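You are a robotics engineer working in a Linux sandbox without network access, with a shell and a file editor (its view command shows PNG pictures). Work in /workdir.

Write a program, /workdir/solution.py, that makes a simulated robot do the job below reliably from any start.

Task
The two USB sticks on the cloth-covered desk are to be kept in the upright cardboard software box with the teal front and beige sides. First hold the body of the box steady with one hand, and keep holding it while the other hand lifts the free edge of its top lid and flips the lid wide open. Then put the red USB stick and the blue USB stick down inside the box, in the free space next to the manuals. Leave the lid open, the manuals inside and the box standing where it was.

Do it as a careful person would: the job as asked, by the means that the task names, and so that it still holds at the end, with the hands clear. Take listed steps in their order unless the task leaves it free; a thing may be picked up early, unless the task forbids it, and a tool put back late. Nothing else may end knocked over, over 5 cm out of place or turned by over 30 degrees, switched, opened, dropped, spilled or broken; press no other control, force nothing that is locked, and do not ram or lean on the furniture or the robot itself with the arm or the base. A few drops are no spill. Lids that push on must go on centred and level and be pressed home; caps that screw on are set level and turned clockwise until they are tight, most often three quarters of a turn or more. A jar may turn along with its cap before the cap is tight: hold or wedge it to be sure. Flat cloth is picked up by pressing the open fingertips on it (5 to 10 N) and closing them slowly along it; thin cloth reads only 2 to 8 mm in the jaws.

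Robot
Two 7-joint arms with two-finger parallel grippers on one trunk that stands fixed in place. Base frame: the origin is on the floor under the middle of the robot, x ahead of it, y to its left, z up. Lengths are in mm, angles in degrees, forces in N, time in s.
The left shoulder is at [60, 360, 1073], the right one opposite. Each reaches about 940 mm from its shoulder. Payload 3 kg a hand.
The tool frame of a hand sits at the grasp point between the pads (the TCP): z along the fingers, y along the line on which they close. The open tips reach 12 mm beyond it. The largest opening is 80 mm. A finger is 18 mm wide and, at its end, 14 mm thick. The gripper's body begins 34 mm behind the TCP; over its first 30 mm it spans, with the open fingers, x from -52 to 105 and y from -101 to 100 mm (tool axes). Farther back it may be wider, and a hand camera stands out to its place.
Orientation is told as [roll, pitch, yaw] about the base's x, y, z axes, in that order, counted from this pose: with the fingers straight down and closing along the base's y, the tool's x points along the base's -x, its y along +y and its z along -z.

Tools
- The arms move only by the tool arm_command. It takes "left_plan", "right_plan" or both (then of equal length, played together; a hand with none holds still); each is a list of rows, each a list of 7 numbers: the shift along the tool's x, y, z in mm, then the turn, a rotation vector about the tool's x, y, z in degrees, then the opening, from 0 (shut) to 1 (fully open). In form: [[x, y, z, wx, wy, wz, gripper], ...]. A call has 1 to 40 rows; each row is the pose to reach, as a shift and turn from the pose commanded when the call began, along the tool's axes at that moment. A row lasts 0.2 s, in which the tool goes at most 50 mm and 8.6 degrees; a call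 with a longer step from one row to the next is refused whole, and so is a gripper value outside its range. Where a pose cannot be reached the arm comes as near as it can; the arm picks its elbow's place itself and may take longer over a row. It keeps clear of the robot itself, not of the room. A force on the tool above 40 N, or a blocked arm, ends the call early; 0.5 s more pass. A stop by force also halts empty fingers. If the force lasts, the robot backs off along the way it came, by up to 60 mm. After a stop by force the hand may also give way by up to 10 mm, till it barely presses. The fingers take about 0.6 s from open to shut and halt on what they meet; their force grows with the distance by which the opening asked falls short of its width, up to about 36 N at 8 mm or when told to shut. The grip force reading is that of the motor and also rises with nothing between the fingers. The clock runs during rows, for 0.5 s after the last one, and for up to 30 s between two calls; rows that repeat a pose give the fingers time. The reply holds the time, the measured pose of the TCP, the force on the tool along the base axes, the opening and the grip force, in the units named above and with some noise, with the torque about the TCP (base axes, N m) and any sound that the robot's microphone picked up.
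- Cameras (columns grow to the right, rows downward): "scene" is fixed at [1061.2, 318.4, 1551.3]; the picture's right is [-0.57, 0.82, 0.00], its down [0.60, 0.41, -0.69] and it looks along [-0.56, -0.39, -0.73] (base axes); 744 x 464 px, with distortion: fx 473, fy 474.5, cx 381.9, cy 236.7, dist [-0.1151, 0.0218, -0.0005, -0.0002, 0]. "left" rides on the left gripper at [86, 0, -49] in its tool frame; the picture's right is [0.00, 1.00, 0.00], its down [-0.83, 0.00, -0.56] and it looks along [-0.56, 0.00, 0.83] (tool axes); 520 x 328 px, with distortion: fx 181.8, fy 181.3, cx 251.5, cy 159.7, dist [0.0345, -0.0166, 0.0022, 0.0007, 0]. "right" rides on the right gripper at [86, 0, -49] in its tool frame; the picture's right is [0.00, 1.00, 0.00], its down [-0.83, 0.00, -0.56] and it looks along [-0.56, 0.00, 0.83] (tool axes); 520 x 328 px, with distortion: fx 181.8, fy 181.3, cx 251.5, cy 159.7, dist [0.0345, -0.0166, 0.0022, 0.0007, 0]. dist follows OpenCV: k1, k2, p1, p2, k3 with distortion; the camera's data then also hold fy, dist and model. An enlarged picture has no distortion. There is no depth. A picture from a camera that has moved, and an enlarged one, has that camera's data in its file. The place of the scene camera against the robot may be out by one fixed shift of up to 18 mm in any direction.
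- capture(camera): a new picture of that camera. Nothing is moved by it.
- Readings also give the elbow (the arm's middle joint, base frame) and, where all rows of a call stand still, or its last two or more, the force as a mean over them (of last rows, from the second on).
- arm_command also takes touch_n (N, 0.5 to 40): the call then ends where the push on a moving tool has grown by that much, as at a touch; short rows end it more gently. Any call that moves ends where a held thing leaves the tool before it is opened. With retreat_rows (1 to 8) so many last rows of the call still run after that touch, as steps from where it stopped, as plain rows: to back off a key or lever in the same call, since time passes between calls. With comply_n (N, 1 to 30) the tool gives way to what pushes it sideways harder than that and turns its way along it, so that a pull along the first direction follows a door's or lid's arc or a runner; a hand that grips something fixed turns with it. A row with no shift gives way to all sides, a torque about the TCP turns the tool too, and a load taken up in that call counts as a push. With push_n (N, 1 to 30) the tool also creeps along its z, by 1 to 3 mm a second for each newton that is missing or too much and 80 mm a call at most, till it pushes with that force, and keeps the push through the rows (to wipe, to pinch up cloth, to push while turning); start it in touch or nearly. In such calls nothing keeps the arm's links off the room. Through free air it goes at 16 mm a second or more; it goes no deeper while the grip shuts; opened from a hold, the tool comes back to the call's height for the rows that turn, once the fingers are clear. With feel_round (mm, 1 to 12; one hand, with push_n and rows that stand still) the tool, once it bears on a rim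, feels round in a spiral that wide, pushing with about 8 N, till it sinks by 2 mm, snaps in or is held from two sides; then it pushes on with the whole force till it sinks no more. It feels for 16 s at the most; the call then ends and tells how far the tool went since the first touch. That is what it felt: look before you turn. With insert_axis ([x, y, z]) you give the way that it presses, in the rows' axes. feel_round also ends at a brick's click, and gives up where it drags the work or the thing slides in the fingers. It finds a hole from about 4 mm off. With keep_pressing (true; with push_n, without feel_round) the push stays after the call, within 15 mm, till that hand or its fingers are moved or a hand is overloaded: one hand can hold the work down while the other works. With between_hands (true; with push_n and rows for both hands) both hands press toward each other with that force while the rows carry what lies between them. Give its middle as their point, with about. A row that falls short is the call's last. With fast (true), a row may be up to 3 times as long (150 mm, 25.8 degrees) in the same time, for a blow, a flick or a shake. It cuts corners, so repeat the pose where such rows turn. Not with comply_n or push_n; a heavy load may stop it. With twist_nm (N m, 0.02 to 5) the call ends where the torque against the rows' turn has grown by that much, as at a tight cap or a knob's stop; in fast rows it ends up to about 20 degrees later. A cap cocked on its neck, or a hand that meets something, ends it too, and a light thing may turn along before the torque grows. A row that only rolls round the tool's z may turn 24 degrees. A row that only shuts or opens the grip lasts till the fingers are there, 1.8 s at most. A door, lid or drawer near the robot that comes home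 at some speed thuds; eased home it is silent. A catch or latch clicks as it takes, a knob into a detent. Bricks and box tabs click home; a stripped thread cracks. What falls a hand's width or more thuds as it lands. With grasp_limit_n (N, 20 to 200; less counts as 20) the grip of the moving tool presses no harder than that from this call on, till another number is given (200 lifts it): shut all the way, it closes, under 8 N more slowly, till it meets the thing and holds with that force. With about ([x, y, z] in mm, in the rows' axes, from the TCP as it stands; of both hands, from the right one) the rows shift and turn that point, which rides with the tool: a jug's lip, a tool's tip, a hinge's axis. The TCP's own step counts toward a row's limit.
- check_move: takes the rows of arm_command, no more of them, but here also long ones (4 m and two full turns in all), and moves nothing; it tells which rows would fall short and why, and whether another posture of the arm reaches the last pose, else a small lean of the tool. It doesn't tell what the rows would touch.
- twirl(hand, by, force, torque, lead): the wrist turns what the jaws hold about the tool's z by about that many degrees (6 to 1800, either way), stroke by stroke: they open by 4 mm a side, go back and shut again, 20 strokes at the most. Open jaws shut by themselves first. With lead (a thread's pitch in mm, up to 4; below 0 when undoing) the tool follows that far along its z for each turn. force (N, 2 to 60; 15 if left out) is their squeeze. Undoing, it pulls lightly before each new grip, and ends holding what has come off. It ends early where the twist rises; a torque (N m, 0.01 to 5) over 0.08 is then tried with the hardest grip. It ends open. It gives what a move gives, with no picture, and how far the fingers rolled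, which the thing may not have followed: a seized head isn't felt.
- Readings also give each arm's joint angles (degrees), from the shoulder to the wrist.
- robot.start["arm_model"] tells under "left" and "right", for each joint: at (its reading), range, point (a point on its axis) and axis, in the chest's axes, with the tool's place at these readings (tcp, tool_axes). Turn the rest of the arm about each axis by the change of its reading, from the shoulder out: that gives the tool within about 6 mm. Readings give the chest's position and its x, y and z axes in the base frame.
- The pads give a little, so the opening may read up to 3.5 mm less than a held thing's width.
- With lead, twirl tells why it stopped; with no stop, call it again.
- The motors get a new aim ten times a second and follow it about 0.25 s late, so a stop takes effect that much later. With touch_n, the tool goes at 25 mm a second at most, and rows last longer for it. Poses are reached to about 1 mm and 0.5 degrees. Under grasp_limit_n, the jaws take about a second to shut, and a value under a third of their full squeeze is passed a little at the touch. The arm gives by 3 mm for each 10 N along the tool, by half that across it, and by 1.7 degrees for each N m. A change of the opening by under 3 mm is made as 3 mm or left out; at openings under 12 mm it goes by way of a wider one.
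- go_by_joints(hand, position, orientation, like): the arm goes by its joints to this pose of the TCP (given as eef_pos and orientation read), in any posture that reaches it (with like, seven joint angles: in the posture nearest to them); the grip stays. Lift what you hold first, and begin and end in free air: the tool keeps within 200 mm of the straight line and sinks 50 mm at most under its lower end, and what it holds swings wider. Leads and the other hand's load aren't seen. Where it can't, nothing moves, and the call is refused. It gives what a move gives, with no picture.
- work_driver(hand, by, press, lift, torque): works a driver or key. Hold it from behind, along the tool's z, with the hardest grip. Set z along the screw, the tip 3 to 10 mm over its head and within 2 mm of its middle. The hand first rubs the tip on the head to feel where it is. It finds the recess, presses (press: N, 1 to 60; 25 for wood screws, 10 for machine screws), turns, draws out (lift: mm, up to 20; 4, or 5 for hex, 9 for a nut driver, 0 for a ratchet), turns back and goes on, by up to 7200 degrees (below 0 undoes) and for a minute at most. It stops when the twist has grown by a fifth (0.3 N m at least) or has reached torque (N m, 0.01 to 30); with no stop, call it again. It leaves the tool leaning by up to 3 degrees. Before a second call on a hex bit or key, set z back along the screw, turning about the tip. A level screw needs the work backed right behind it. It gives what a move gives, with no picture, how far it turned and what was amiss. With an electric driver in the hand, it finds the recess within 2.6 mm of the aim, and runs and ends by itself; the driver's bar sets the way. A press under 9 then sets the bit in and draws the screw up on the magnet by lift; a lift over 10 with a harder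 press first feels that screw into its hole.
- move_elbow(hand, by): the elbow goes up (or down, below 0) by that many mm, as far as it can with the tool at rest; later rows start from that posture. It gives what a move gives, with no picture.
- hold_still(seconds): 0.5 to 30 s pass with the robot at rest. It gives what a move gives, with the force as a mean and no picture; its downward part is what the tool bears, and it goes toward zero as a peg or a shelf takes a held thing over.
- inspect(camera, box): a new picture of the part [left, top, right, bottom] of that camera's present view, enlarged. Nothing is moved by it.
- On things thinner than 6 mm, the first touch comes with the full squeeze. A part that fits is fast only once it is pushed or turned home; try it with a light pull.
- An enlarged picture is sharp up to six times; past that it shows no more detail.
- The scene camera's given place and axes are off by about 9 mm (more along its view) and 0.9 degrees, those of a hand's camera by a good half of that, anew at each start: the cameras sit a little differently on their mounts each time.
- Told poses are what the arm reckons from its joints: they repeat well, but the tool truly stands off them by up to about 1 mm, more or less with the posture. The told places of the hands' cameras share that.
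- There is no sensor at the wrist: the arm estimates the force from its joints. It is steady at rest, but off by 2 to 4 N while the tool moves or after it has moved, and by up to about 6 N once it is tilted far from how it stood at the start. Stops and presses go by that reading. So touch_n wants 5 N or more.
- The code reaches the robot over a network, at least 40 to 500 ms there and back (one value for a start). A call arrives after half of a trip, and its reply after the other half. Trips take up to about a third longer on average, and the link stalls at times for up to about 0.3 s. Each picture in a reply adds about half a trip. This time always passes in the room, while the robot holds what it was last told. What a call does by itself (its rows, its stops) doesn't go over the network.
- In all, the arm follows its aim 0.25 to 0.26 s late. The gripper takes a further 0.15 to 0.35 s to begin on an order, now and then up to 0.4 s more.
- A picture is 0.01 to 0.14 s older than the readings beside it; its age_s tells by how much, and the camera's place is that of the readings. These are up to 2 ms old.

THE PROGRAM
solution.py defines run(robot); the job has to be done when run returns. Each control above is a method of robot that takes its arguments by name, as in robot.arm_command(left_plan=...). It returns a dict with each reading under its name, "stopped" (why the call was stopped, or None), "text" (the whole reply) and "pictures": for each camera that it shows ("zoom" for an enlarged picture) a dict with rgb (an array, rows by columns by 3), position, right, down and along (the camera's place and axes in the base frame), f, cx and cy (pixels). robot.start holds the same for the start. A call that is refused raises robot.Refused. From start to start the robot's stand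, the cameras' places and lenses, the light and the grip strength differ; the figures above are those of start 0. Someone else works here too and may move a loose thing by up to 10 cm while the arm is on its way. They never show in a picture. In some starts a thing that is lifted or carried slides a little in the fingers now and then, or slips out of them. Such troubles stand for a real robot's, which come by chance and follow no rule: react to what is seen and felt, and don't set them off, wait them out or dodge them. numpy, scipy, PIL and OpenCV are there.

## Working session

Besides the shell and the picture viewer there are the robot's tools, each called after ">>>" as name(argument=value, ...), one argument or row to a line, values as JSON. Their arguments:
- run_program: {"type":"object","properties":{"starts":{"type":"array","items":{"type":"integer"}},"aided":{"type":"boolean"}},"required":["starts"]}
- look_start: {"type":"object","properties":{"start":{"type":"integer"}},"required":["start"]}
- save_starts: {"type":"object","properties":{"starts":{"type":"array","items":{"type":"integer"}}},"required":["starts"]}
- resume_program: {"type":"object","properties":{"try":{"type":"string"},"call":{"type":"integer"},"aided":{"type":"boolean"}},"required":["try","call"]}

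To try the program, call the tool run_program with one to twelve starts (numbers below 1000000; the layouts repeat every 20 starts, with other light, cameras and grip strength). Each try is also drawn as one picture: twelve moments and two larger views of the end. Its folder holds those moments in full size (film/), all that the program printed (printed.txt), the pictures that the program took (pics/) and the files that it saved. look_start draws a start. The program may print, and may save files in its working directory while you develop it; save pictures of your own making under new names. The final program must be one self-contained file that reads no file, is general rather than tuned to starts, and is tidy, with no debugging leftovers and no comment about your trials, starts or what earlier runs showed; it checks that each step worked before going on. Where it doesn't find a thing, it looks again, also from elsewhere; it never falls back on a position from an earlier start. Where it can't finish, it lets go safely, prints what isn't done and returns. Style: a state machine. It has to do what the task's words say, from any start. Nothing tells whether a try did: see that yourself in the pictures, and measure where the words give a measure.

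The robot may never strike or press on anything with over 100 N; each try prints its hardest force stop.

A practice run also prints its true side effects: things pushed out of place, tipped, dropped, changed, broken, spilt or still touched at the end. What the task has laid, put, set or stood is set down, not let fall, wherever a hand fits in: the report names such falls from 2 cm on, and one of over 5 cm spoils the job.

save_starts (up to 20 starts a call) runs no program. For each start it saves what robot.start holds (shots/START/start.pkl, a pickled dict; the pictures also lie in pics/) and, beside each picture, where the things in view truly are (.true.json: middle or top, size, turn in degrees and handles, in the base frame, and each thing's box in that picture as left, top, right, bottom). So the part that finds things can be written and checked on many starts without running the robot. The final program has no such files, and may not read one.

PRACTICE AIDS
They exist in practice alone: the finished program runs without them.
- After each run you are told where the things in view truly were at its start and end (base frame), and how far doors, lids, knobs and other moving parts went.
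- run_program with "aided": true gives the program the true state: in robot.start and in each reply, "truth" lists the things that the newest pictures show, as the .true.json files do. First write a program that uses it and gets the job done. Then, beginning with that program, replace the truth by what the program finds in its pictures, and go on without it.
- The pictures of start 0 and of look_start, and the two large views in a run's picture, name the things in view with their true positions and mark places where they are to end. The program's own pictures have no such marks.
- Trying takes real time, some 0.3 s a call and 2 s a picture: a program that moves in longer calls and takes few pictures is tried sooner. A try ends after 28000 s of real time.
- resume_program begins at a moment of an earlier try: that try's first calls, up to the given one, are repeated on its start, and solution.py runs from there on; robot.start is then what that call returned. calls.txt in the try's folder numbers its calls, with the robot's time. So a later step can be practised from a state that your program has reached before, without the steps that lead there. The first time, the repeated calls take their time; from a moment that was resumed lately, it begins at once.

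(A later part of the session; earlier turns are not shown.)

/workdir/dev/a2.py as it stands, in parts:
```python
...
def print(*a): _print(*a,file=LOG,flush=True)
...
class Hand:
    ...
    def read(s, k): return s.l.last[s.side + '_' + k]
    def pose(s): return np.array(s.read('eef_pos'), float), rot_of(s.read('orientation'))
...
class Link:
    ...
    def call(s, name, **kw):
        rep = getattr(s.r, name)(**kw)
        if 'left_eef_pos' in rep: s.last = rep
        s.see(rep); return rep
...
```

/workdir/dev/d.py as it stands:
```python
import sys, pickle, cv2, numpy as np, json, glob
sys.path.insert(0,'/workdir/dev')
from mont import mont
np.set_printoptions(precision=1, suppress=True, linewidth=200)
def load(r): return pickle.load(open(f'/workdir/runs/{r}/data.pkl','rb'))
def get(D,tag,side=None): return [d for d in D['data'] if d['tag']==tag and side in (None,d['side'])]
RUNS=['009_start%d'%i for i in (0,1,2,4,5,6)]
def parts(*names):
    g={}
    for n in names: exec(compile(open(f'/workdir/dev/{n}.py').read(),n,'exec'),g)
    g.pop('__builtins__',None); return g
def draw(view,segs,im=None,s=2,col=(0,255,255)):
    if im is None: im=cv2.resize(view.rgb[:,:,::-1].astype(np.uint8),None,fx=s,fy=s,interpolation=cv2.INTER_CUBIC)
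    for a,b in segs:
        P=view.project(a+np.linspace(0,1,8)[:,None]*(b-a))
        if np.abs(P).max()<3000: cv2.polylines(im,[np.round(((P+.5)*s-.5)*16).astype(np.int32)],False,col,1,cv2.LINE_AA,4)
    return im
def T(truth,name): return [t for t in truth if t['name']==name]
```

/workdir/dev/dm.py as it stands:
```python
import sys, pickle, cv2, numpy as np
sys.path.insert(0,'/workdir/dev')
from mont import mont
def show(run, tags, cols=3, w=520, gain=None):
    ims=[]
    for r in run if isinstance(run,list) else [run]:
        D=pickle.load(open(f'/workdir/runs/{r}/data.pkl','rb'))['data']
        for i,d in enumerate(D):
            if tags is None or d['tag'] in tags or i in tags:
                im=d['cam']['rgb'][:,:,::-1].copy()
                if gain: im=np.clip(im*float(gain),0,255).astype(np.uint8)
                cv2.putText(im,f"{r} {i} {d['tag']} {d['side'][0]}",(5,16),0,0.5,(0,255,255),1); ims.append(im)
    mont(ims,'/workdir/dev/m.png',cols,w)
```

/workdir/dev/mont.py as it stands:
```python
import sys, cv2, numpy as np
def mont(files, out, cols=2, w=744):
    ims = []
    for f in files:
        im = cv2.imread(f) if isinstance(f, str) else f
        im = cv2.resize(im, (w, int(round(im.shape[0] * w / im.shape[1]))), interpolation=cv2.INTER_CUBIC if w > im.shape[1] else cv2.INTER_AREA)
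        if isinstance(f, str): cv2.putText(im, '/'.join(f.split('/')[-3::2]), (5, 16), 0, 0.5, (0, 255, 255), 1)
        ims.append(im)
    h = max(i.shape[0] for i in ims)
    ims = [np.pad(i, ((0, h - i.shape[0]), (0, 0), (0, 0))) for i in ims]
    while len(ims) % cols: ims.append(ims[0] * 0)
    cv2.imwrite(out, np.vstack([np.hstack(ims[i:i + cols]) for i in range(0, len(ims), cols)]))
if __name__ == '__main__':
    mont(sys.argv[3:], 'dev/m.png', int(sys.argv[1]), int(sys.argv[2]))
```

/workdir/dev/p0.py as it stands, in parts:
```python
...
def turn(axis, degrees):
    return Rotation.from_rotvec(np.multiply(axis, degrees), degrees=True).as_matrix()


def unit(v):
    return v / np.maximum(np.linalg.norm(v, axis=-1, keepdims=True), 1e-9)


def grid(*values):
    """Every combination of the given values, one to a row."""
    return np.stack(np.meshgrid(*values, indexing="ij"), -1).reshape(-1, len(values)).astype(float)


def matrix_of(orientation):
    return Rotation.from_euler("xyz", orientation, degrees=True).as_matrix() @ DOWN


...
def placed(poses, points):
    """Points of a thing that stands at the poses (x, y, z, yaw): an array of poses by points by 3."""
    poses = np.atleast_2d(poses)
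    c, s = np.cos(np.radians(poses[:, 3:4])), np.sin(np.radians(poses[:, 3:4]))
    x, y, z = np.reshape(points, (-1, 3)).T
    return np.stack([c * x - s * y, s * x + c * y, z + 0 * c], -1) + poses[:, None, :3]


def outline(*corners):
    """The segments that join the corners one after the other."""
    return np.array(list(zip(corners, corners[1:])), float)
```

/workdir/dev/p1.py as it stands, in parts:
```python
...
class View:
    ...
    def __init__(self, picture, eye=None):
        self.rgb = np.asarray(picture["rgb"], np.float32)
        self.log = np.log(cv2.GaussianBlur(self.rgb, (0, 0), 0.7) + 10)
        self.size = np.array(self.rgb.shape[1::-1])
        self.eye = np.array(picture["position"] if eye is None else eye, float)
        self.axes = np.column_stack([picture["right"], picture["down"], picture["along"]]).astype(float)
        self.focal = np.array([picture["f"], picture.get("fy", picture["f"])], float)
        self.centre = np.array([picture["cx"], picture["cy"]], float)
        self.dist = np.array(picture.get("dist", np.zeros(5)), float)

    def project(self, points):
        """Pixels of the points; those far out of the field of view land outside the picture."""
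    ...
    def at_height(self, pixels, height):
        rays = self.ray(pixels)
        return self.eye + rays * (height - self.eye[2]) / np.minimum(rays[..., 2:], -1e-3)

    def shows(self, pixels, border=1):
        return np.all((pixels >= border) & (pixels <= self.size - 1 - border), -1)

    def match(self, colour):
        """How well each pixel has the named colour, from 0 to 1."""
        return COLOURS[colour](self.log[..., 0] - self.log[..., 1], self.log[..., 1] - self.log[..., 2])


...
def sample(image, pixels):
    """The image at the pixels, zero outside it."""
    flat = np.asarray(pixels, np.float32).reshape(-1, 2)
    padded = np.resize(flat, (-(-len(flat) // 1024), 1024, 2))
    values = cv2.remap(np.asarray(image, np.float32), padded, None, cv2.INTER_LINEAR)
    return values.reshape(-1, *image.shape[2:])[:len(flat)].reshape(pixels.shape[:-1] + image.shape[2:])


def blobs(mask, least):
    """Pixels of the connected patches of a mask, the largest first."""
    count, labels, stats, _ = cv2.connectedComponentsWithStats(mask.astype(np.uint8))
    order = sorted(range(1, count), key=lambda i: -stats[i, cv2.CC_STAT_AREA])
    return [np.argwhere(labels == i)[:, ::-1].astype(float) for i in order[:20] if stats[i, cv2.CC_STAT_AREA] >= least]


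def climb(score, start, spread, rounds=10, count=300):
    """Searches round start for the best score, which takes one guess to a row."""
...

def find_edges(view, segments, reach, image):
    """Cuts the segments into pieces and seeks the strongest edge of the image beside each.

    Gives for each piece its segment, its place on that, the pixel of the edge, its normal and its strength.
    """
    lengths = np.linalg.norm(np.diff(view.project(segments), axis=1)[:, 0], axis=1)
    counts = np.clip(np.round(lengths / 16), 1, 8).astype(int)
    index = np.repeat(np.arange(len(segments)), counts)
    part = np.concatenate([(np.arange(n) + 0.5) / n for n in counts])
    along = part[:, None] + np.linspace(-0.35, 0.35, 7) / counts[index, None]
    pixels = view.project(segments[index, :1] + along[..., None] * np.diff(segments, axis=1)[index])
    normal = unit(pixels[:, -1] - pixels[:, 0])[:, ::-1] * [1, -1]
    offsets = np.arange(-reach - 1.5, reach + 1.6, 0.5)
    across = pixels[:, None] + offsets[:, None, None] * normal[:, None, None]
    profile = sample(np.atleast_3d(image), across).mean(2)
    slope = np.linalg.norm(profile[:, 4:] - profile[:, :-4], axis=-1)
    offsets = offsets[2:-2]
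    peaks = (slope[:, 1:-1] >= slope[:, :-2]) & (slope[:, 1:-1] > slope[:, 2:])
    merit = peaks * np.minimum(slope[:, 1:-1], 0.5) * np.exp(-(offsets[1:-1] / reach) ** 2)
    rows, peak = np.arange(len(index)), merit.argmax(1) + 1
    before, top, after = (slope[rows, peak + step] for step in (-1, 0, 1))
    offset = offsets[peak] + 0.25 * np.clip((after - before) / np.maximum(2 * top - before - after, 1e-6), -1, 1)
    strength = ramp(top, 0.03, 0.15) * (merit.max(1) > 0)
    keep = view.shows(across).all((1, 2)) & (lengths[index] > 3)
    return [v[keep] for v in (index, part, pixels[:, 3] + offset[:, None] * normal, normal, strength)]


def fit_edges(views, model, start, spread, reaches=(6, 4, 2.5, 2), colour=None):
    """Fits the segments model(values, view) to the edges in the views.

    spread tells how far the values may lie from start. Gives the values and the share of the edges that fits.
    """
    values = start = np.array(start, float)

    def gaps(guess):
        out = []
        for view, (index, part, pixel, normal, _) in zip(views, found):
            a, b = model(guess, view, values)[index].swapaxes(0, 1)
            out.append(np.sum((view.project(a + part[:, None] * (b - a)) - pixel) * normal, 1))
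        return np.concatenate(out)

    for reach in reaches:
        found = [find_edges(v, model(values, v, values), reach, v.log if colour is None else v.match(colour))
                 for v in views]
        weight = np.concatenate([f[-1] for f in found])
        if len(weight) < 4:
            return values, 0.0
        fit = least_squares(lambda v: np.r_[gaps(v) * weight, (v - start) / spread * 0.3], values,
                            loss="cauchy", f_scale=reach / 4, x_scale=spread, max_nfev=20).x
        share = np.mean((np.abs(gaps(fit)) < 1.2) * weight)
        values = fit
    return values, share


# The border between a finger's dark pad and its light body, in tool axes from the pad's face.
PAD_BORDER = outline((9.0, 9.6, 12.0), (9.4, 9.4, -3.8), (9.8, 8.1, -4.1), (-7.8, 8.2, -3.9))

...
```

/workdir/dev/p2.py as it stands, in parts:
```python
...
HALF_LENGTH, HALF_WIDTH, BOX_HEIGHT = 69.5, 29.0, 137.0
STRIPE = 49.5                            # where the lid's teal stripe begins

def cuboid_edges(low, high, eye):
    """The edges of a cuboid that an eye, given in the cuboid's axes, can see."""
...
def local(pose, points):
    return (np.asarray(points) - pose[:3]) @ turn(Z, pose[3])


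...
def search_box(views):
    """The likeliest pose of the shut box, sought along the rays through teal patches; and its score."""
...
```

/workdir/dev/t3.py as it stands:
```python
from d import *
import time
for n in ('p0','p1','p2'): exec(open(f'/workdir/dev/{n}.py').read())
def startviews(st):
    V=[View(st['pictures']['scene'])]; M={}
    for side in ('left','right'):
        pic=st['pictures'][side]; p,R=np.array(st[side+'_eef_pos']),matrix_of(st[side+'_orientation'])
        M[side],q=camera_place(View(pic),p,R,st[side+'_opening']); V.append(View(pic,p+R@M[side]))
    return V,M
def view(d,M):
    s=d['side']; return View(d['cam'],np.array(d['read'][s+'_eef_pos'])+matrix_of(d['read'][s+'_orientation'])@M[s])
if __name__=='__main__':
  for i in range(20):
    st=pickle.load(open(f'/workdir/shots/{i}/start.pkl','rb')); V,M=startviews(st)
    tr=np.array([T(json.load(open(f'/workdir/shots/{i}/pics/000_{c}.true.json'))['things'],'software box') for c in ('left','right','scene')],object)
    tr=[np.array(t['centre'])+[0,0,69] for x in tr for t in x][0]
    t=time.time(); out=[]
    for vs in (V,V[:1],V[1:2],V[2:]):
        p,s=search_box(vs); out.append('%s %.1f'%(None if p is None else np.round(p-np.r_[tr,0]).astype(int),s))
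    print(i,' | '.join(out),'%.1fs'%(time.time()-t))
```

View /workdir/dev/m.png

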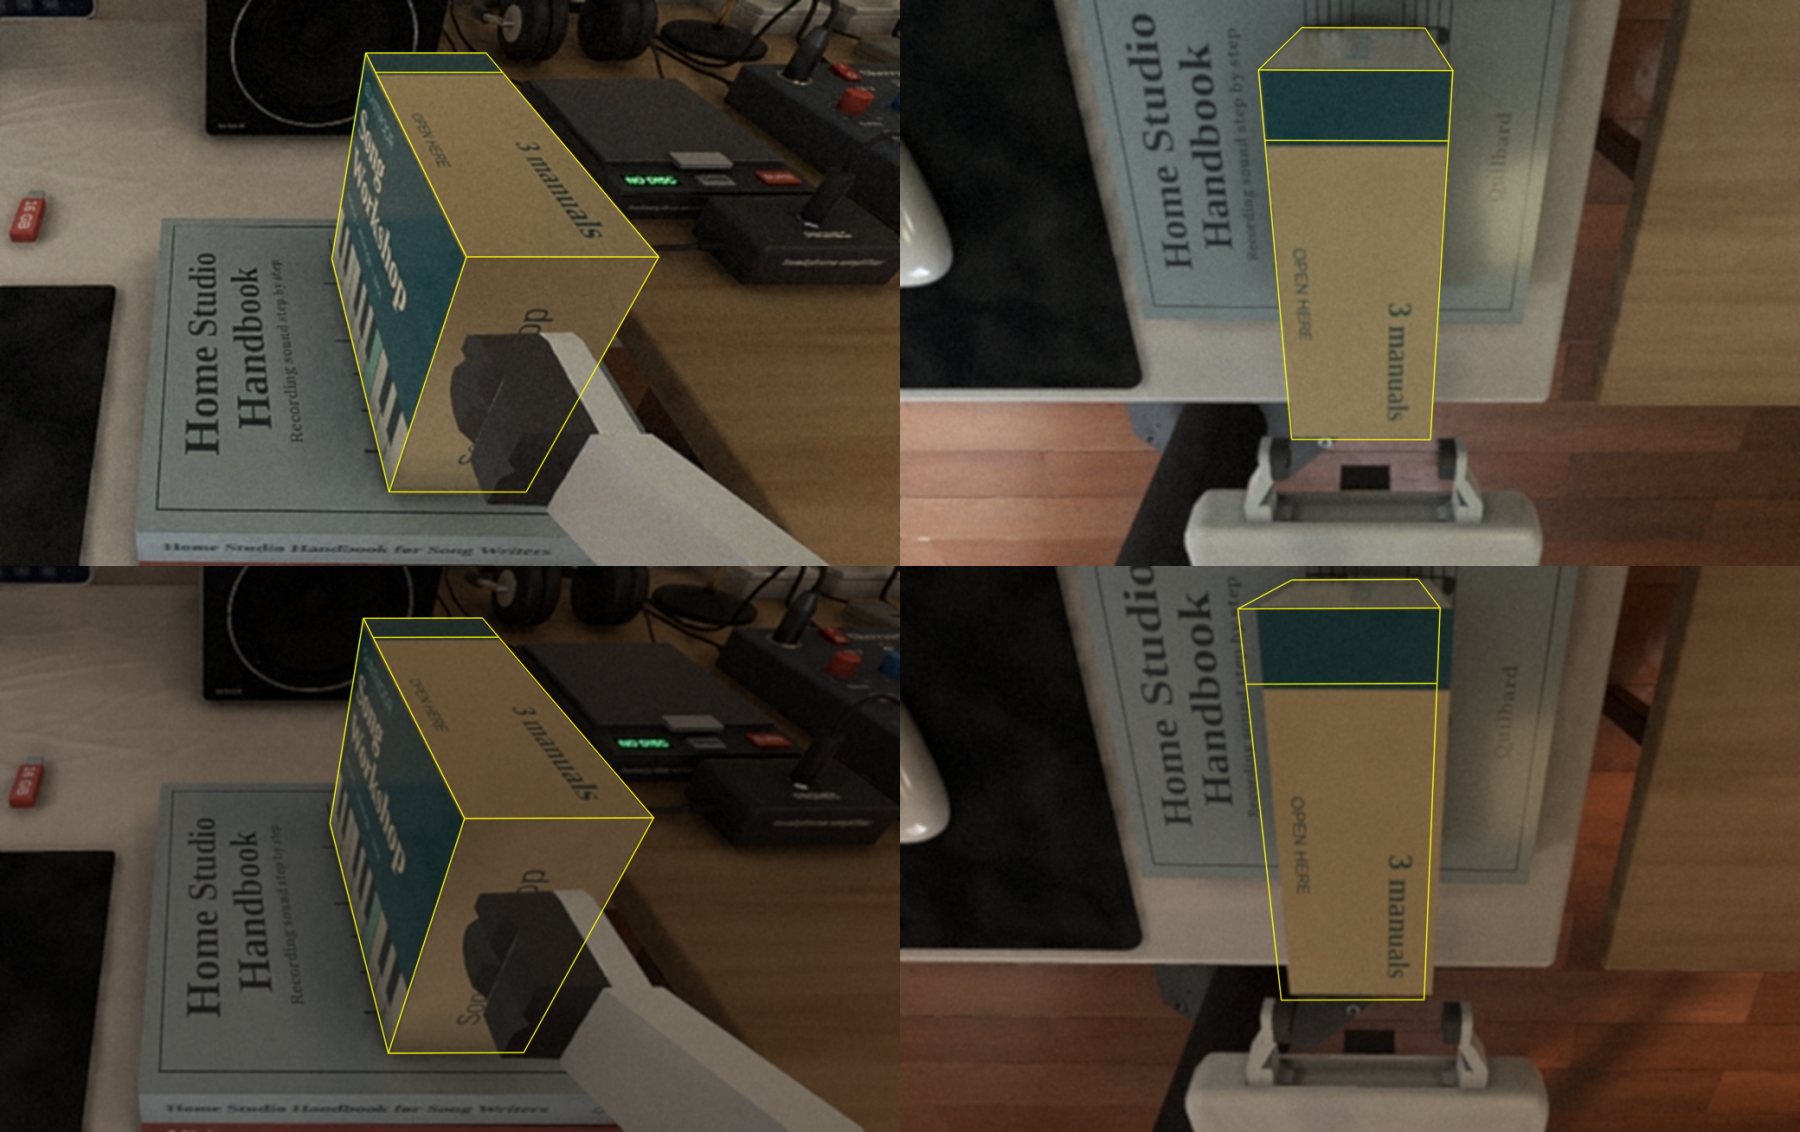

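```bash
cd /workdir; python3 -c "
import sys; sys.path.insert(0,'dev')
from dm import show
show(['009_start%d'%i for i in (1,4,5)],['red_scan0','red_low','red_over','red_check','blue_scan0','blue_near','blue_turned','blue_check'],4,480)
"
```

```text
(no output)
```

View /workdir/dev/m.png

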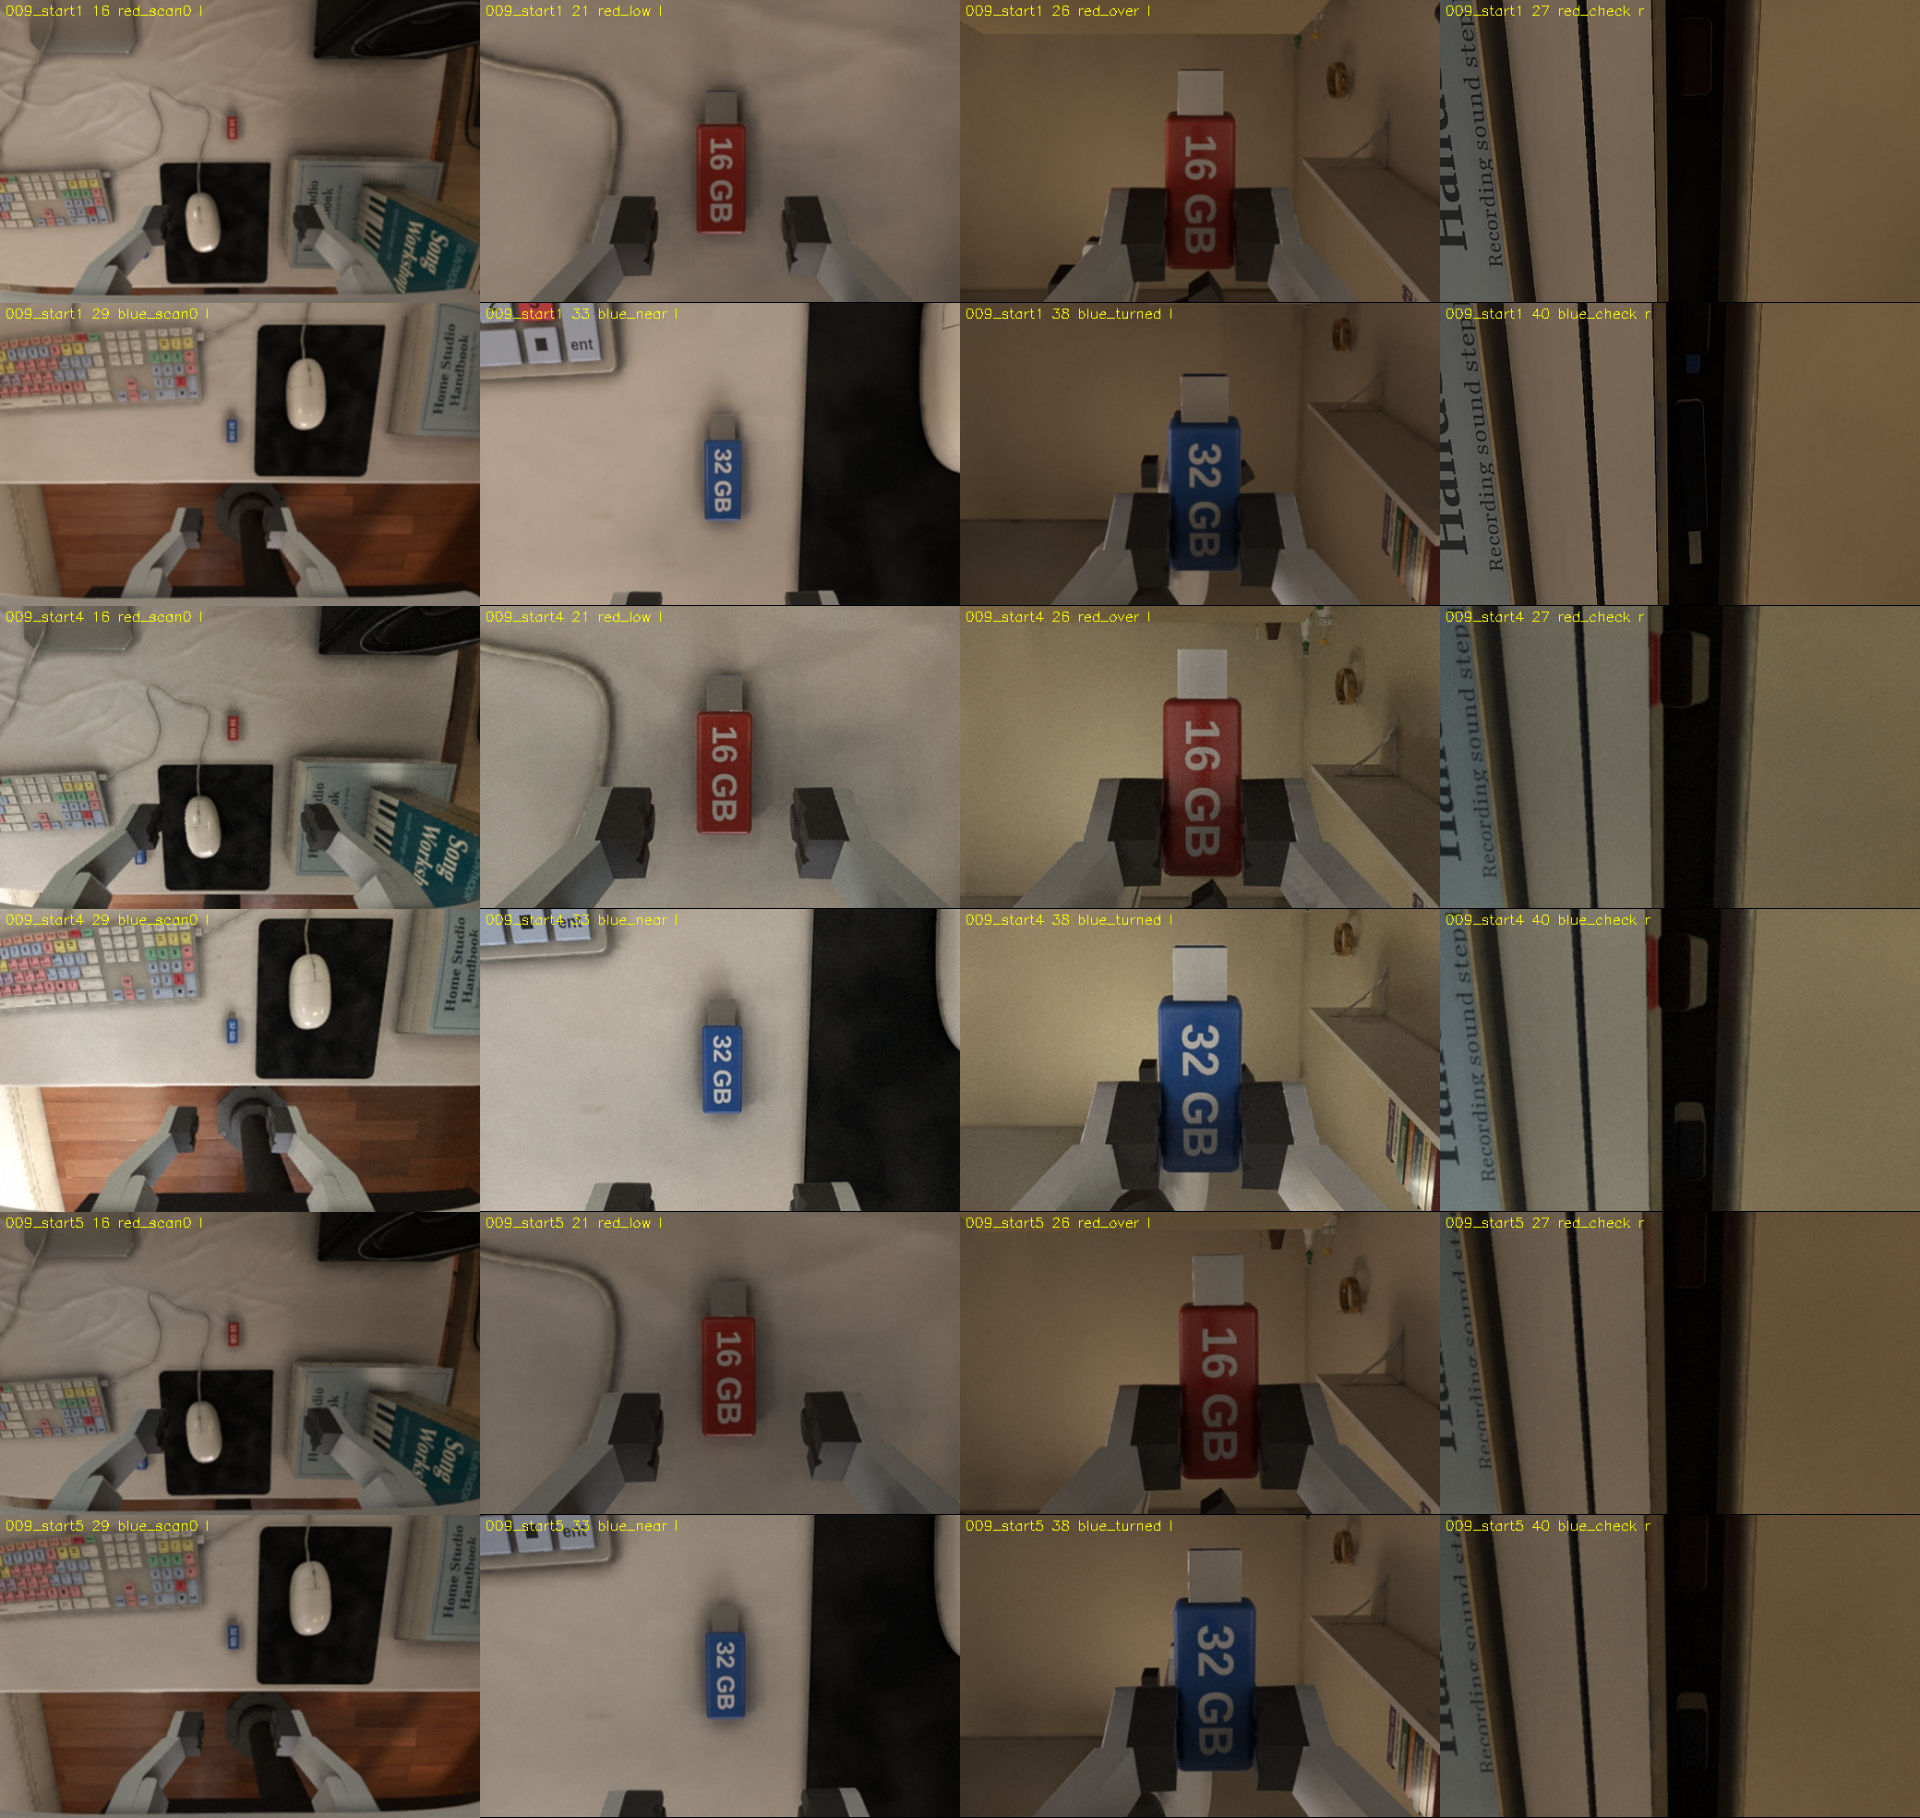

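```bash
cd /workdir/dev; cat > p3.py <<'E'
# ---------------------------------------------------------------- the sticks
# Only the coloured body is sought: the origin in its middle, x along it, y across its broad face.

STICK = np.array([21.0, 9.5, 5.0])       # half sizes of the body
PLUG = 12.0                              # the metal plug stands out this far at one end
ROUNDING = 2.0


def stick_outline(centre, axes, view, about_centre, about_axes):
    """The outline of the rounded body; which edges form it is settled at the pose "about"."""
    core = STICK - ROUNDING
    eye = (view.eye - about_centre) @ about_axes
    edges = []
    for (a, b, c), i, j in product(((0, 1, 2), (1, 2, 0), (2, 0, 1)), (-1, 1), (-1, 1)):
        if (i * eye[b] > core[b]) != (j * eye[c] > core[c]):
            edge = np.array([-core, core])
            edge[:, b], edge[:, c] = i * core[b], j * core[c]
            outward = unit(np.cross(edge[1] - edge[0], eye - edge[0]))
            edges.append(edge + ROUNDING * outward * np.sign(outward @ edge[0]))
    return centre + np.array(edges) @ axes.T


def lying(pose, on_edge):
    return pose[:3], turn(Z, pose[3]) @ turn(X, 90 * on_edge)


E
cat > t5.py <<'E'
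from t3 import *
exec(open('/workdir/dev/p3.py').read())
# joint fit of gauge and sizes against the truth
data=[]
for r in RUNS:
    D=load(r); V,M=startviews(D['start'])
    tr=np.r_[np.array(T(D['start']['truth'],'software box')[0]['centre'])+[0,0,69],0]
    for tag in ('box_side','box_near','box_near2','box_top'):
        d=get(D,tag)[0]; v=view(d,M); R=matrix_of(d['read'][d['side']+'_orientation'])
        def model(p,view,about):
            e=cuboid_edges([-p[4],-p[5],-p[6]],[p[4],p[5],0],local(tr,view.eye))
            return placed(p[:4],np.r_[e,outline((p[7],-p[5],0),(p[7],p[5],0))]).reshape(-1,2,3)
        p,q=fit_edges([v],shut_box_edges,tr,np.array([5,5,8,3]),(9,6,4,2.5,2))
        p2,q2=fit_edges([v],model,np.r_[p,69.5,29,137,49.5],np.array([5,5,5,3,.001,2,3,2]),(4,2.5,2))
        data.append((tag,R.T@(p[:3]-tr[:3]),q,p2[4:],R.T@(p2[:3]-tr[:3])))
    for c,off in (('red',[165,239,-182]),('blue',[-75,419,-182])):
        ts=tr+np.r_[off,0]-[6,0,0,0]
        for tag in ('_near','_low'):
            d=get(D,c+tag)[0]; v=view(d,M); R=matrix_of(d['read'][d['side']+'_orientation'])
            for col in (c,None):
                p,q=fit_edges([v],lambda p,view,ab: stick_outline(*lying(p,0),view,*lying(ab,0)),ts,np.array([5,5,8,8]),(9,6,4,2.5,2),col)
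                data.append((c+tag+str(col),R.T@(p[:3]-ts[:3]),q,p-ts,p-ts))
for tag in dict.fromkeys(d[0] for d in data):
    x=[d for d in data if d[0]==tag]
    print(tag,*['%s±%s'%(np.mean([d[k] for d in x],0).round(2),np.std([d[k] for d in x],0).round(2)) for k in (1,2,3,4)])
E
python3 t5.py
```

```text
box_side [ 2.5 -0.2  0.7]±[0.9 1.3 0.7] 0.76±0.08 [ 69.5  29.2 135.6  47.1]±[0.  0.3 1.8 0.2] [ 2.3 -0.3  0.8]±[1.2 1.3 0.9]
box_near [ 1.9 -0.   0.8]±[0.5 1.2 0.6] 0.83±0.06 [ 69.5  28.4 135.1  49.8]±[0.  0.4 2.4 1.1] [ 2.6 -0.1 -1.2]±[0.9 1.1 1.6]
box_near2 [1.7 0.2 1.1]±[0.5 1.3 0.5] 0.8±0.05 [ 69.5  28.5 135.8  68.7]±[0.  1.3 6.5 2.5] [ 1.7 -0.   0.1]±[0.5 1.4 3.2]
box_top [0.4 1.5 1.6]±[0.4 1.2 0.7] 0.8±0.04 [ 69.5  29.1 140.6  47.6]±[0.  0.  7.3 0.1] [0.4 1.5 1.7]±[0.3 1.2 0.7]
red_nearred [-2.9  0.8  6.3]±[1.2 0.8 1.3] 0.98±0.05 [ 0.9 -0.8 -6.9  0.1]±[0.5 0.8 1.7 0.2] [ 0.9 -0.8 -6.9  0.1]±[0.5 0.8 1.7 0.2]
red_nearNone [-1.7  0.8  5.5]±[0.3 0.9 0.7] 1.0±0.0 [ 1.5 -0.8 -5.5  0.2]±[0.4 0.9 0.6 0.3] [ 1.5 -0.8 -5.5  0.2]±[0.4 0.9 0.6 0.3]
red_lowred [-4.   0.5  5.1]±[0.8 0.6 0.6] 0.97±0.04 [-0.7 -0.5 -6.4  0.2]±[0.6 0.7 0.8 0.4] [-0.7 -0.5 -6.4  0.2]±[0.6 0.7 0.8 0.4]
red_lowNone [-2.   0.4  3.2]±[0.5 0.6 0.7] 0.93±0.06 [ 0.  -0.4 -3.8  0.2]±[0.5 0.6 0.8 0.2] [ 0.  -0.4 -3.8  0.2]±[0.5 0.6 0.8 0.2]
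blue_nearblue [-2.6  0.   5.9]±[0.8 0.6 1.5] 1.0±0.0 [ 0.2 -0.1 -6.5  0.1]±[0.4 0.6 1.6 0.3] [ 0.2 -0.1 -6.5  0.1]±[0.4 0.6 1.6 0.3]
blue_nearNone [-1.1 -0.   4.1]±[0.8 0.6 0.9] 0.93±0.07 [ 0.8 -0.  -4.1  0.1]±[0.4 0.6 1.1 0.3] [ 0.8 -0.  -4.1  0.1]±[0.4 0.6 1.1 0.3]
blue_lowblue [-3.   0.5  4.5]±[0.8 0.2 0.8] 0.86±0.01 [-0.8 -0.5 -5.4  0.2]±[0.5 0.2 0.9 0.3] [-0.8 -0.5 -5.4  0.2]±[0.5 0.2 0.9 0.3]
blue_lowNone [-1.8  0.5  3.1]±[0.5 0.2 0.3] 0.89±0.03 [-0.3 -0.5 -3.5  0.1]±[0.5 0.2 0.4 0.3] [-0.3 -0.5 -3.5  0.1]±[0.5 0.2 0.4 0.3]
```

```bash
cd /workdir/dev; python3 - <<'E'
s=open('p1.py').read()
s=s.replace("""        self.log = np.log(cv2.GaussianBlur(self.rgb, (0, 0), 0.7) + 10)
""","""        self.soft = cv2.GaussianBlur(self.rgb, (0, 0), 0.7)
        self.log = np.log(self.soft + 10)
""")
s=s.replace("def find_edges(view, segments, reach, image):","def find_edges(view, segments, reach, tint):")
s=s.replace('''seeks the strongest edge of the image beside each.

    Gives for''','''seeks the strongest edge beside each, in the given mixes of red, green and blue.

    Gives for''')
s=s.replace("""    profile = sample(np.atleast_3d(image), across).mean(2)
""","""    profile = sample(view.soft, across).mean(2)
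    profile = profile @ np.transpose(tint) / (profile.mean((1, 2), keepdims=True) + 10)
""")
s=s.replace("reaches=(6, 4, 2.5, 2), colour=None):","reaches, tint=np.eye(3)):")
s=s.replace("""        found = [find_edges(v, model(values, v, values), reach, v.log if colour is None else v.match(colour))
                 for v in views]""","""        found = [find_edges(view, model(values, view, values), reach, tint) for view in views]""")
s=s.replace("outline((9.0, 9.6, 12.0), (9.4, 9.4, -3.8), (9.8, 8.1, -4.1), (-7.8, 8.2, -3.9))","outline((7.9, 9.6, 10.9), (8.3, 9.4, -4.9), (8.7, 8.1, -5.2), (-8.9, 8.2, -5.0))")
open('p1.py','w').write(s)
s=open('p2.py').read().replace("STRIPE = 49.5","STRIPE = 47.5"); open('p2.py','w').write(s)
s=open('t5.py').read()
a=s.index("            for col in (c,None)"); b=s.index("for tag in dict")
s=s[:a]+'''            for col,tint in ((c,{'red':[[2,-2,0]],'blue':[[-2,0,2]]}[c]),(None,np.eye(3))):
                p,q=fit_edges([v],lambda p,view,ab: stick_outline(*lying(p,0),view,*lying(ab,0)),ts,np.array([5,5,8,8]),(9,6,4,2.5,2),tint)
                def model(p,view,ab):
                    global STICK
                    o=STICK; STICK=np.array([p[4],p[5],5]); e=stick_outline(*lying(p,0),view,*lying(ab,0)); STICK=o; return e
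                p2,q2=fit_edges([v],model,np.r_[p[:2],ts[2],p[3],21,9.5],np.array([5,5,.001,8,3,3]),(6,4,2.5,2),tint)
                data.append((c+tag+str(col),p-ts,q,p2[4:]*2,p2[:4]-ts))
'''+s[b:]
open('t5.py','w').write(s)
E
python3 t5.py
```

```text
box_side [ 0.5 -0.   0.2]±[0.9 1.2 0.8] 0.83±0.07 [ 69.5  29.2 135.9  47.3]±[0.  0.2 1.7 0.2] [ 0.4 -0.   0.3]±[1.3 1.2 0.9]
box_near [ 0.4 -0.2 -0.1]±[0.6 1.3 0.6] 0.85±0.05 [ 69.5  29.4 139.8  51.8]±[0.  1.4 6.3 7. ] [-0.1 -0.3  1.7]±[1.8 1.3 5.8]
box_near2 [0.3 0.1 0.2]±[0.5 0.8 0.5] 0.83±0.09 [ 69.5  30.  143.1  61.5]±[0.  1.5 7.4 5.9] [-0.4 -0.   3. ]±[0.7 1.1 3.7]
box_top [-1.   1.5  0.7]±[0.4 1.2 0.7] 0.96±0.03 [ 69.5  29.  137.4  47.3]±[0.  0.  5.7 0.1] [-0.9  1.5  0.7]±[0.4 1.2 0.8]
red_nearred [-0.8 -0.7 -2.5  0.2]±[0.5 0.9 0.7 0.3] 1.0±0.0 [41.5 18.6]±[0.1 0.1] [-0.6 -0.7 -0.   0.1]±[0.5 0.9 0.  0.3]
red_nearNone [-0.2 -0.8 -3.9  0.2]±[0.5 0.9 1.9 0.2] 0.95±0.07 [40.6 18.7]±[0.1 0.1] [ 0.2 -0.8 -0.   0.2]±[0.5 0.9 0.  0.2]
red_lowred [-1.6 -0.4 -3.   0.1]±[0.3 0.7 0.6 0.3] 0.98±0.05 [40.9 18.6]±[0.2 0.1] [-0.9 -0.4 -0.   0.1]±[0.5 0.7 0.  0.3]
red_lowNone [-1.5 -0.4 -3.5  0.2]±[0.6 0.6 1.2 0.2] 0.91±0.08 [40.7 18.7]±[0.4 0.1] [-0.6 -0.4 -0.   0.1]±[0.5 0.7 0.  0.3]
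blue_nearblue [-1.2  0.  -2.9  0.1]±[0.4 0.6 0.3 0.3] 1.0±0.0 [41.4 18.6]±[0.1 0. ] [-0.8  0.  -0.   0.2]±[0.5 0.6 0.  0.4]
blue_nearNone [-0.7 -0.  -2.2  0.1]±[0.5 0.6 1.2 0.3] 0.93±0.06 [40.5 18.8]±[0.3 0.1] [-0.2 -0.  -0.   0.1]±[0.6 0.6 0.  0.3]
blue_lowblue [-2.5 -0.4 -3.6  0.1]±[0.6 0.2 0.1 0.3] 0.94±0.05 [41.7 18.5]±[1.3 0. ] [-1.9 -0.4 -0.   0.1]±[0.8 0.2 0.  0.3]
blue_lowNone [-1.2 -0.5 -2.4  0.1]±[0.5 0.2 0.4 0.3] 0.88±0.03 [40.  18.6]±[0.4 0.1] [-0.9 -0.5 -0.   0.1]±[0.3 0.3 0.  0.3]
```

```bash
cd /workdir/dev; sed -i 's/STICK = np.array(\[21.0, 9.5, 5.0\])/STICK = np.array([20.6, 9.3, 5.0])/' p3.py; cat >> p3.py <<'E'
def stick_likeness(views, colour, on_edge):
    """A score of how much the views look like the stick lying at given poses."""
    length, width, height = STICK[[0, 2, 1]] if on_edge else STICK
    inside = grid(np.linspace(3 - length, length - 3, 7), [2.5 - width, 0, width - 2.5], [height - 1.5])
    beside = grid(np.linspace(-length, length, 5), [-width - 5.5, width + 5.5], [0])
    beyond = grid([-length - 5.5, length + 5.5], [-4, 4], [0])
    maps = [view.match(colour) for view in views]

    def score(poses):
        total = np.zeros(len(poses))
        for view, seen in zip(views, maps):
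            on, side, end = (sample(seen, view.project(placed(poses, p))) for p in (inside, beside, beyond))
            ends = np.minimum(on[:, :6].mean(1), on[:, -6:].mean(1))
            shown = view.shows(view.project(poses[:, :3]))
            total += np.maximum((on.mean(1) + ends) / 2 - side.mean(1) - end.mean(1), -0.1) - 0.1 * shown
        return total

    return score


def search_stick(views, colour, heights):
    """Poses at which the stick may lie, as (score, pose, on edge), the likeliest first."""
    scores = [stick_likeness(views, colour, on_edge) for on_edge in (False, True)]
    found = []
    for view in views:
        mask = cv2.morphologyEx((view.match(colour) > 0.4).astype(np.uint8), cv2.MORPH_CLOSE, np.ones((3, 3)))
        for blob in blobs(mask, 12):
            middle = blob.mean(0)
            flat = view.at_height(blob, heights.mean())[:, :2]
            long = np.linalg.eigh(np.cov(flat.T))[1][:, 1]
            centres = np.array([view.at_height(middle, h) for h in heights])
            guesses = np.c_[centres, np.full(len(heights), np.degrees(np.arctan2(long[1], long[0])))]
            for on_edge, score in enumerate(scores):
                values = score(guesses)
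                if values.max() > 0.1:
                    pose, value = climb(score, guesses[values.argmax()], [2, 2, 3, 6], rounds=4, count=100)
                    found.append((value, pose, bool(on_edge)))
    return sorted(found, key=lambda f: -f[0])


def measure_stick(views, colour, guess, on_edge, spread=(5, 5, 8, 10)):
    """The pose of the lying stick from its outline, and the share of the outline that fits."""
    def model(pose, view, about):
        return stick_outline(*lying(pose, on_edge), view, *lying(about, on_edge))
    scale = views[0].focal[0] / np.linalg.norm(views[0].eye - guess[:3])
    return fit_edges(views, model, guess, np.array(spread), np.maximum(np.array([3, 2, 1, 0]) * scale, 2), TINTS[colour])


E
python3 - <<'E'
s=open('/workdir/dev/p3.py').read()
s=s.replace("ROUNDING = 2.0\n",'ROUNDING = 2.0\nTINTS = {"red": [[2, -2, 0]], "blue": [[-2, 0, 2]]}\n')
open('/workdir/dev/p3.py','w').write(s)
E
cat > t6.py <<'E'
from t3 import *
exec(open('/workdir/dev/p3.py').read())
OFF=(('red',[159,239,-182]),('blue',[-81,419,-182]))
def rep(F,ts):
    ok=[f for f in F if np.linalg.norm(f[1][:2]-ts[:2])<40]; no=[f for f in F if np.linalg.norm(f[1][:2]-ts[:2])>=40]
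    return '%s / %s'%tuple('%.2f %s %d'%(x[0][0],np.round(x[0][1]-ts).astype(int),x[0][2]) if x else '-' for x in (ok,no))
if __name__=='__main__':
  for i in range(20):
    st=pickle.load(open(f'/workdir/shots/{i}/start.pkl','rb')); V,M=startviews(st)
    tr=np.r_[np.round(search_box(V)[0][:2]/[50,50]-[0,.22])*50+[0,11],937,0]
    tr=[np.r_[np.array(t['centre'])+[0,0,69],0] for c in ('left','right','scene') for t in T(json.load(open(f'/workdir/shots/{i}/pics/000_{c}.true.json'))['things'],'software box')][0]
    t=time.time()
    print(i,' | '.join(rep(search_stick(V,c,np.arange(700,960,6.)),tr+np.r_[o,0]) for c,o in OFF),'%.1f'%(time.time()-t))
  for r in RUNS:
    D=load(r); V,M=startviews(D['start']); tr=np.r_[np.array(T(D['start']['truth'],'software box')[0]['centre'])+[0,0,69],0]
    for c,o in OFF:
        vs=[view(get(D,c+'_scan%d'%i)[0],M) for i in (1,2,3)]; F=search_stick(vs,c,np.arange(700,960,6.)); ts=tr+np.r_[o,0]
        print(r[-1],c,rep(F,ts),*['%s %.2f'%(p-ts,q) for e in (0,1) for p,q in [measure_stick(vs,c,F[0][1],e)]], 'other', rep(search_stick(vs,'blue' if c=='red' else 'red',np.arange(700,960,6.)),tr+np.r_[OFF[c=='red'][1],0]))
E
python3 t6.py
```

```text
0 - / 0.19 [  26 -750  -32  160] 0 | 0.79 [  2   0  -9 183] 1 / 0.27 [ 193 -992  178  156] 0 0.2
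1 0.29 [-16  24  16 181] 0 / 0.31 [  80 -665   60  132] 0 | - / 0.38 [  260 -1081   184   152] 0 0.1
2 - / 0.30 [ 25 -36 -13 178] 0 | 0.41 [  16  -31  -20 -182] 0 / 0.36 [ 198 -986  200  152] 0 0.2
3 0.57 [  7  -2  -9 179] 0 / 0.34 [ -22 -789  189  148] 0 | 0.99 [  4  -5  -5 179] 0 / 0.39 [  229 -1014   180   149] 0 0.2
4 - / 0.35 [ -10 -842  204  174] 0 | 0.71 [   2    3   -2 -177] 0 / 0.49 [  233 -1052   203   154] 0 0.2
5 - / 0.41 [-44  19  69 180] 0 | 0.39 [ -7 -22  22 180] 0 / 0.42 [-48  69 140 178] 1 0.2
6 0.24 [  -7   11  -30 -180] 0 / 0.21 [ -37 -684   35  160] 0 | 0.54 [ -33    5  -59 -180] 0 / 0.40 [  461 -1164    70   126] 0 0.2
7 - / 0.33 [ -41 -787  201  155] 0 | 0.71 [ -2  -8  14 176] 1 / 0.42 [ 199 -996  200  153] 0 0.2
8 0.17 [-20  23 -47 180] 0 / 0.56 [ -42 -679   40  150] 0 | 0.41 [   5   14  -55 -178] 0 / 0.72 [ 332 -904   40  134] 0 0.3
9 0.15 [ 16  36 -30 181] 0 / 0.29 [ -10 -802  205  160] 0 | - / - 0.1
10 0.35 [-27 -17 -49 181] 0 / 0.33 [   9 -863  202  182] 0 | 0.84 [  -3  -27   11 -178] 0 / 0.49 [-42  -8 -56 182] 0 0.3
11 0.27 [  1   3 -20 179] 0 / 0.25 [  -8 -814  204  156] 0 | 0.46 [  -3    5  -22 -178] 0 / 0.25 [  264 -1067   178   153] 0 0.2
12 0.44 [ -8  -2  -7 179] 1 / 0.46 [  80 -664   58  142] 0 | 0.48 [ -9  -4   1 180] 0 / 0.22 [  259 -1036   170   148] 0 0.2
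13 - / 0.27 [ -22 -785  204  152] 0 | 0.51 [  -1    6  -18 -180] 1 / 0.32 [  238 -1022   187   149] 0 0.2
14 - / 0.24 [ -16 -790  203  164] 0 | - / - 0.1
15 0.24 [-15  -5   6 177] 0 / - | - / 0.31 [  240 -1085   185   152] 0 0.1
16 0.48 [   2   -6   -6 -184] 0 / 0.46 [ -41 -797  200  151] 0 | 0.66 [ -1  -7  -3 179] 0 / 0.28 [  221 -1032   184   149] 0 0.2
17 - / 0.33 [ -27 -801  204  159] 0 | - / 0.37 [  255 -1066   171   146] 0 0.2
18 0.24 [ 23 -21 -41 185] 0 / 0.25 [ -35 -819  204  170] 0 | 0.24 [  4  -6   4 183] 0 / 0.27 [  208 -1033   201   148] 0 0.2
19 0.36 [  6   0 -13 176] 0 / - | 0.68 [   0    5  -22 -182] 1 / - 0.2
0 red 1.63 [   0    0   -4 -181] 0 / 0.32 [-156  276   -4   94] 1 [  -0.4    0.8    0.3 -179.8] 1.00 [  -0.9   -1.9    1.4 -183.5] 0.88 other 0.49 [  3   0   3 178] 0 / -
0 blue 2.08 [  1   0  -3 180] 0 / - [ -0.6   0.6   0.1 179.8] 1.00 [ -0.2  -0.7  -8.4 180.9] 0.79 other - / 0.33 [-155  265   -7   39] 1
1 red 1.23 [  2   1  -2 181] 0 / 0.29 [-158  274    3  112] 1 [  0.9   1.2   1.7 181.3] 1.00 [  1.   -0.2  -5.6 180.7] 0.75 other - / -
1 blue 0.83 [   2    1   -3 -181] 0 / - [   0.9    1.4    2.3 -180.3] 1.00 [   0.8   -1.9    1.7 -186.8] 0.85 other - / 0.32 [-157  266    5 -135] 1
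2 red 0.63 [   0    2   -4 -179] 0 / 0.28 [-164  278   -1  107] 1 [  -1.5    1.9   -0.2 -179.8] 1.00 [  -1.4   -1.6   -1.  -179.3] 1.00 other - / -
2 blue 1.18 [   0    2   -4 -179] 0 / - [  -1.5    2.     1.  -179.6] 1.00 [  -1.4   -1.7   -0.3 -179.6] 0.90 other - / 0.31 [-158  269   -3   39] 1
4 red 1.35 [  -1   -1   -3 -180] 0 / 0.28 [-161  273   -7   97] 1 [  -1.5   -0.9    0.4 -179.7] 1.00 [  -1.4   -4.     0.7 -179.8] 1.00 other 0.27 [ -12    5  -15 -182] 0 / -
4 blue 1.98 [  -1   -1   -3 -180] 0 / - [  -1.2   -0.6    0.3 -179.9] 1.00 [   0.    -0.3  -13.2 -174.3] 0.79 other - / 0.35 [-159  264   -3 -131] 1
5 red 1.28 [  0   2   0 182] 0 / 0.30 [-160  276    1   98] 1 [ -1.    2.2   2.8 180.6] 1.00 [ -0.5  -1.6   1.6 180.9] 0.94 other 0.20 [-29  14 -35 178] 0 / -
5 blue 1.42 [  0   2  -6 181] 0 / - [ -0.3   2.1  -1.3 180.1] 1.00 [ -0.4  -1.6  -2.4 180.5] 0.92 other - / 0.34 [-158  267   -4   51] 1
6 red 1.23 [  1  -1  -1 181] 0 / 0.32 [-157  270   -4   97] 1 [  0.4  -0.8   2.6 179.5] 1.00 [  1.3  -1.8  -5.9 177.2] 0.76 other 0.52 [  3  -4   0 178] 0 / -
6 blue 1.75 [  1  -1  -4 180] 0 / - [  0.7  -1.2   0.4 180.6] 1.00 [  0.8   2.   -0.8 176. ] 0.92 other - / 0.32 [-156  264   -3   45] 1
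```

```bash
cd /workdir/dev; cat > t7.py <<'E'
from t3 import *
exec(open('/workdir/dev/p3.py').read())
def sweep(views,centre,ground,cell=3.0,half=190,levels=np.r_[-30,-15,np.arange(-6,70,3.)],P1=.012,P2=.12,sig=1.0):
    ax=np.arange(-half,half+1,cell); xy=grid(ax,ax)+centre[:2]; n=len(ax)
    imgs=[v.log for v in views]
    cost=[];cnt=[]
    def warp(h):
        px=[v.project(np.c_[xy,np.full(len(xy),ground+h)]) for v in views]
        ok=np.array([v.shows(p)&(p[:,1]<v.limit) for v,p in zip(views,px)]).reshape(-1,n,n,1)
        return np.array([sample(im,p) for im,p in zip(imgs,px)]).reshape(-1,n,n,3),ok
    w,ok=warp(0); m=ok.all(0)[...,0]
    gain=np.array([np.median((x-w[0])[m],0) for x in w])
    for h in levels:
        w,ok=warp(h); w=w-gain[:,None,None]
        k=ok.sum(0); mean=(w*ok).sum(0)/np.maximum(k,1)
        c=np.minimum((np.abs(w-mean)*ok).sum((0,3))/np.maximum(k[...,0]-1,1)/3,.25)
        c=np.where(k[...,0]>=2,c,.04).astype(np.float32)
        cost.append(cv2.GaussianBlur(c,(0,0),sig)); cnt.append(k[...,0])
    C=np.stack(cost,-1)+np.abs(levels)*0.00003
    S=0
    for flip,tr in product((1,-1),(False,True)):
        A=(C.swapaxes(0,1) if tr else C)[::flip].copy()
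        for i in range(1,n):
            p=A[i-1]-A[i-1].min(1,keepdims=True); q=np.pad(p,((0,0),(1,1)),constant_values=9)
            A[i]+=np.minimum(np.minimum(p,P2),np.minimum(q[:,:-2],q[:,2:])+P1)
        A=A[::flip]; S=S+(A.swapaxes(0,1) if tr else A)
    H=levels[S.argmin(-1)]
    w,ok=warp(0)
    return H,np.exp(w[0])-10,cnt[4],np.take_along_axis(C,S.argmin(-1)[...,None],-1)[...,0]
if __name__=='__main__':
  ims=[]
  for r in (RUNS[1],RUNS[2],RUNS[4]):
    D=load(r); V,M=startviews(D['start']); tr=np.r_[np.array(T(D['start']['truth'],'software box')[0]['centre'])+[0,0,69],0]
    for c,o in (('red',[159,239,-182]),('blue',[-81,419,-182])):
        vs=[]
        for i in (1,2,3):
            d=get(D,c+'_scan%d'%i)[0]; v=view(d,M); R=matrix_of(d['read']['left_orientation'])
            v.limit=v.project(np.array(d['read']['left_eef_pos'])+R@[11,0,13])[1]; vs.append(v)
        t=time.time(); H,img,k,cst=sweep(vs,tr[:3]+o+[-20,0,0],750); print(time.time()-t)
        col=cv2.applyColorMap(np.clip((H+10)*255/80,0,255).astype(np.uint8),cv2.COLORMAP_TURBO); col[k<2]//=3
        ims+=[np.clip(img*1.3,0,255).astype(np.uint8)[::-1,::-1,::-1].copy(),col[::-1,::-1].copy()]
  mont(ims,'m.png',4,440)
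E
python3 t7.py
```

```text
0.21065902709960938
0.2032623291015625
0.20728278160095215
0.20094943046569824
0.2014763355255127
0.2023637294769287
```

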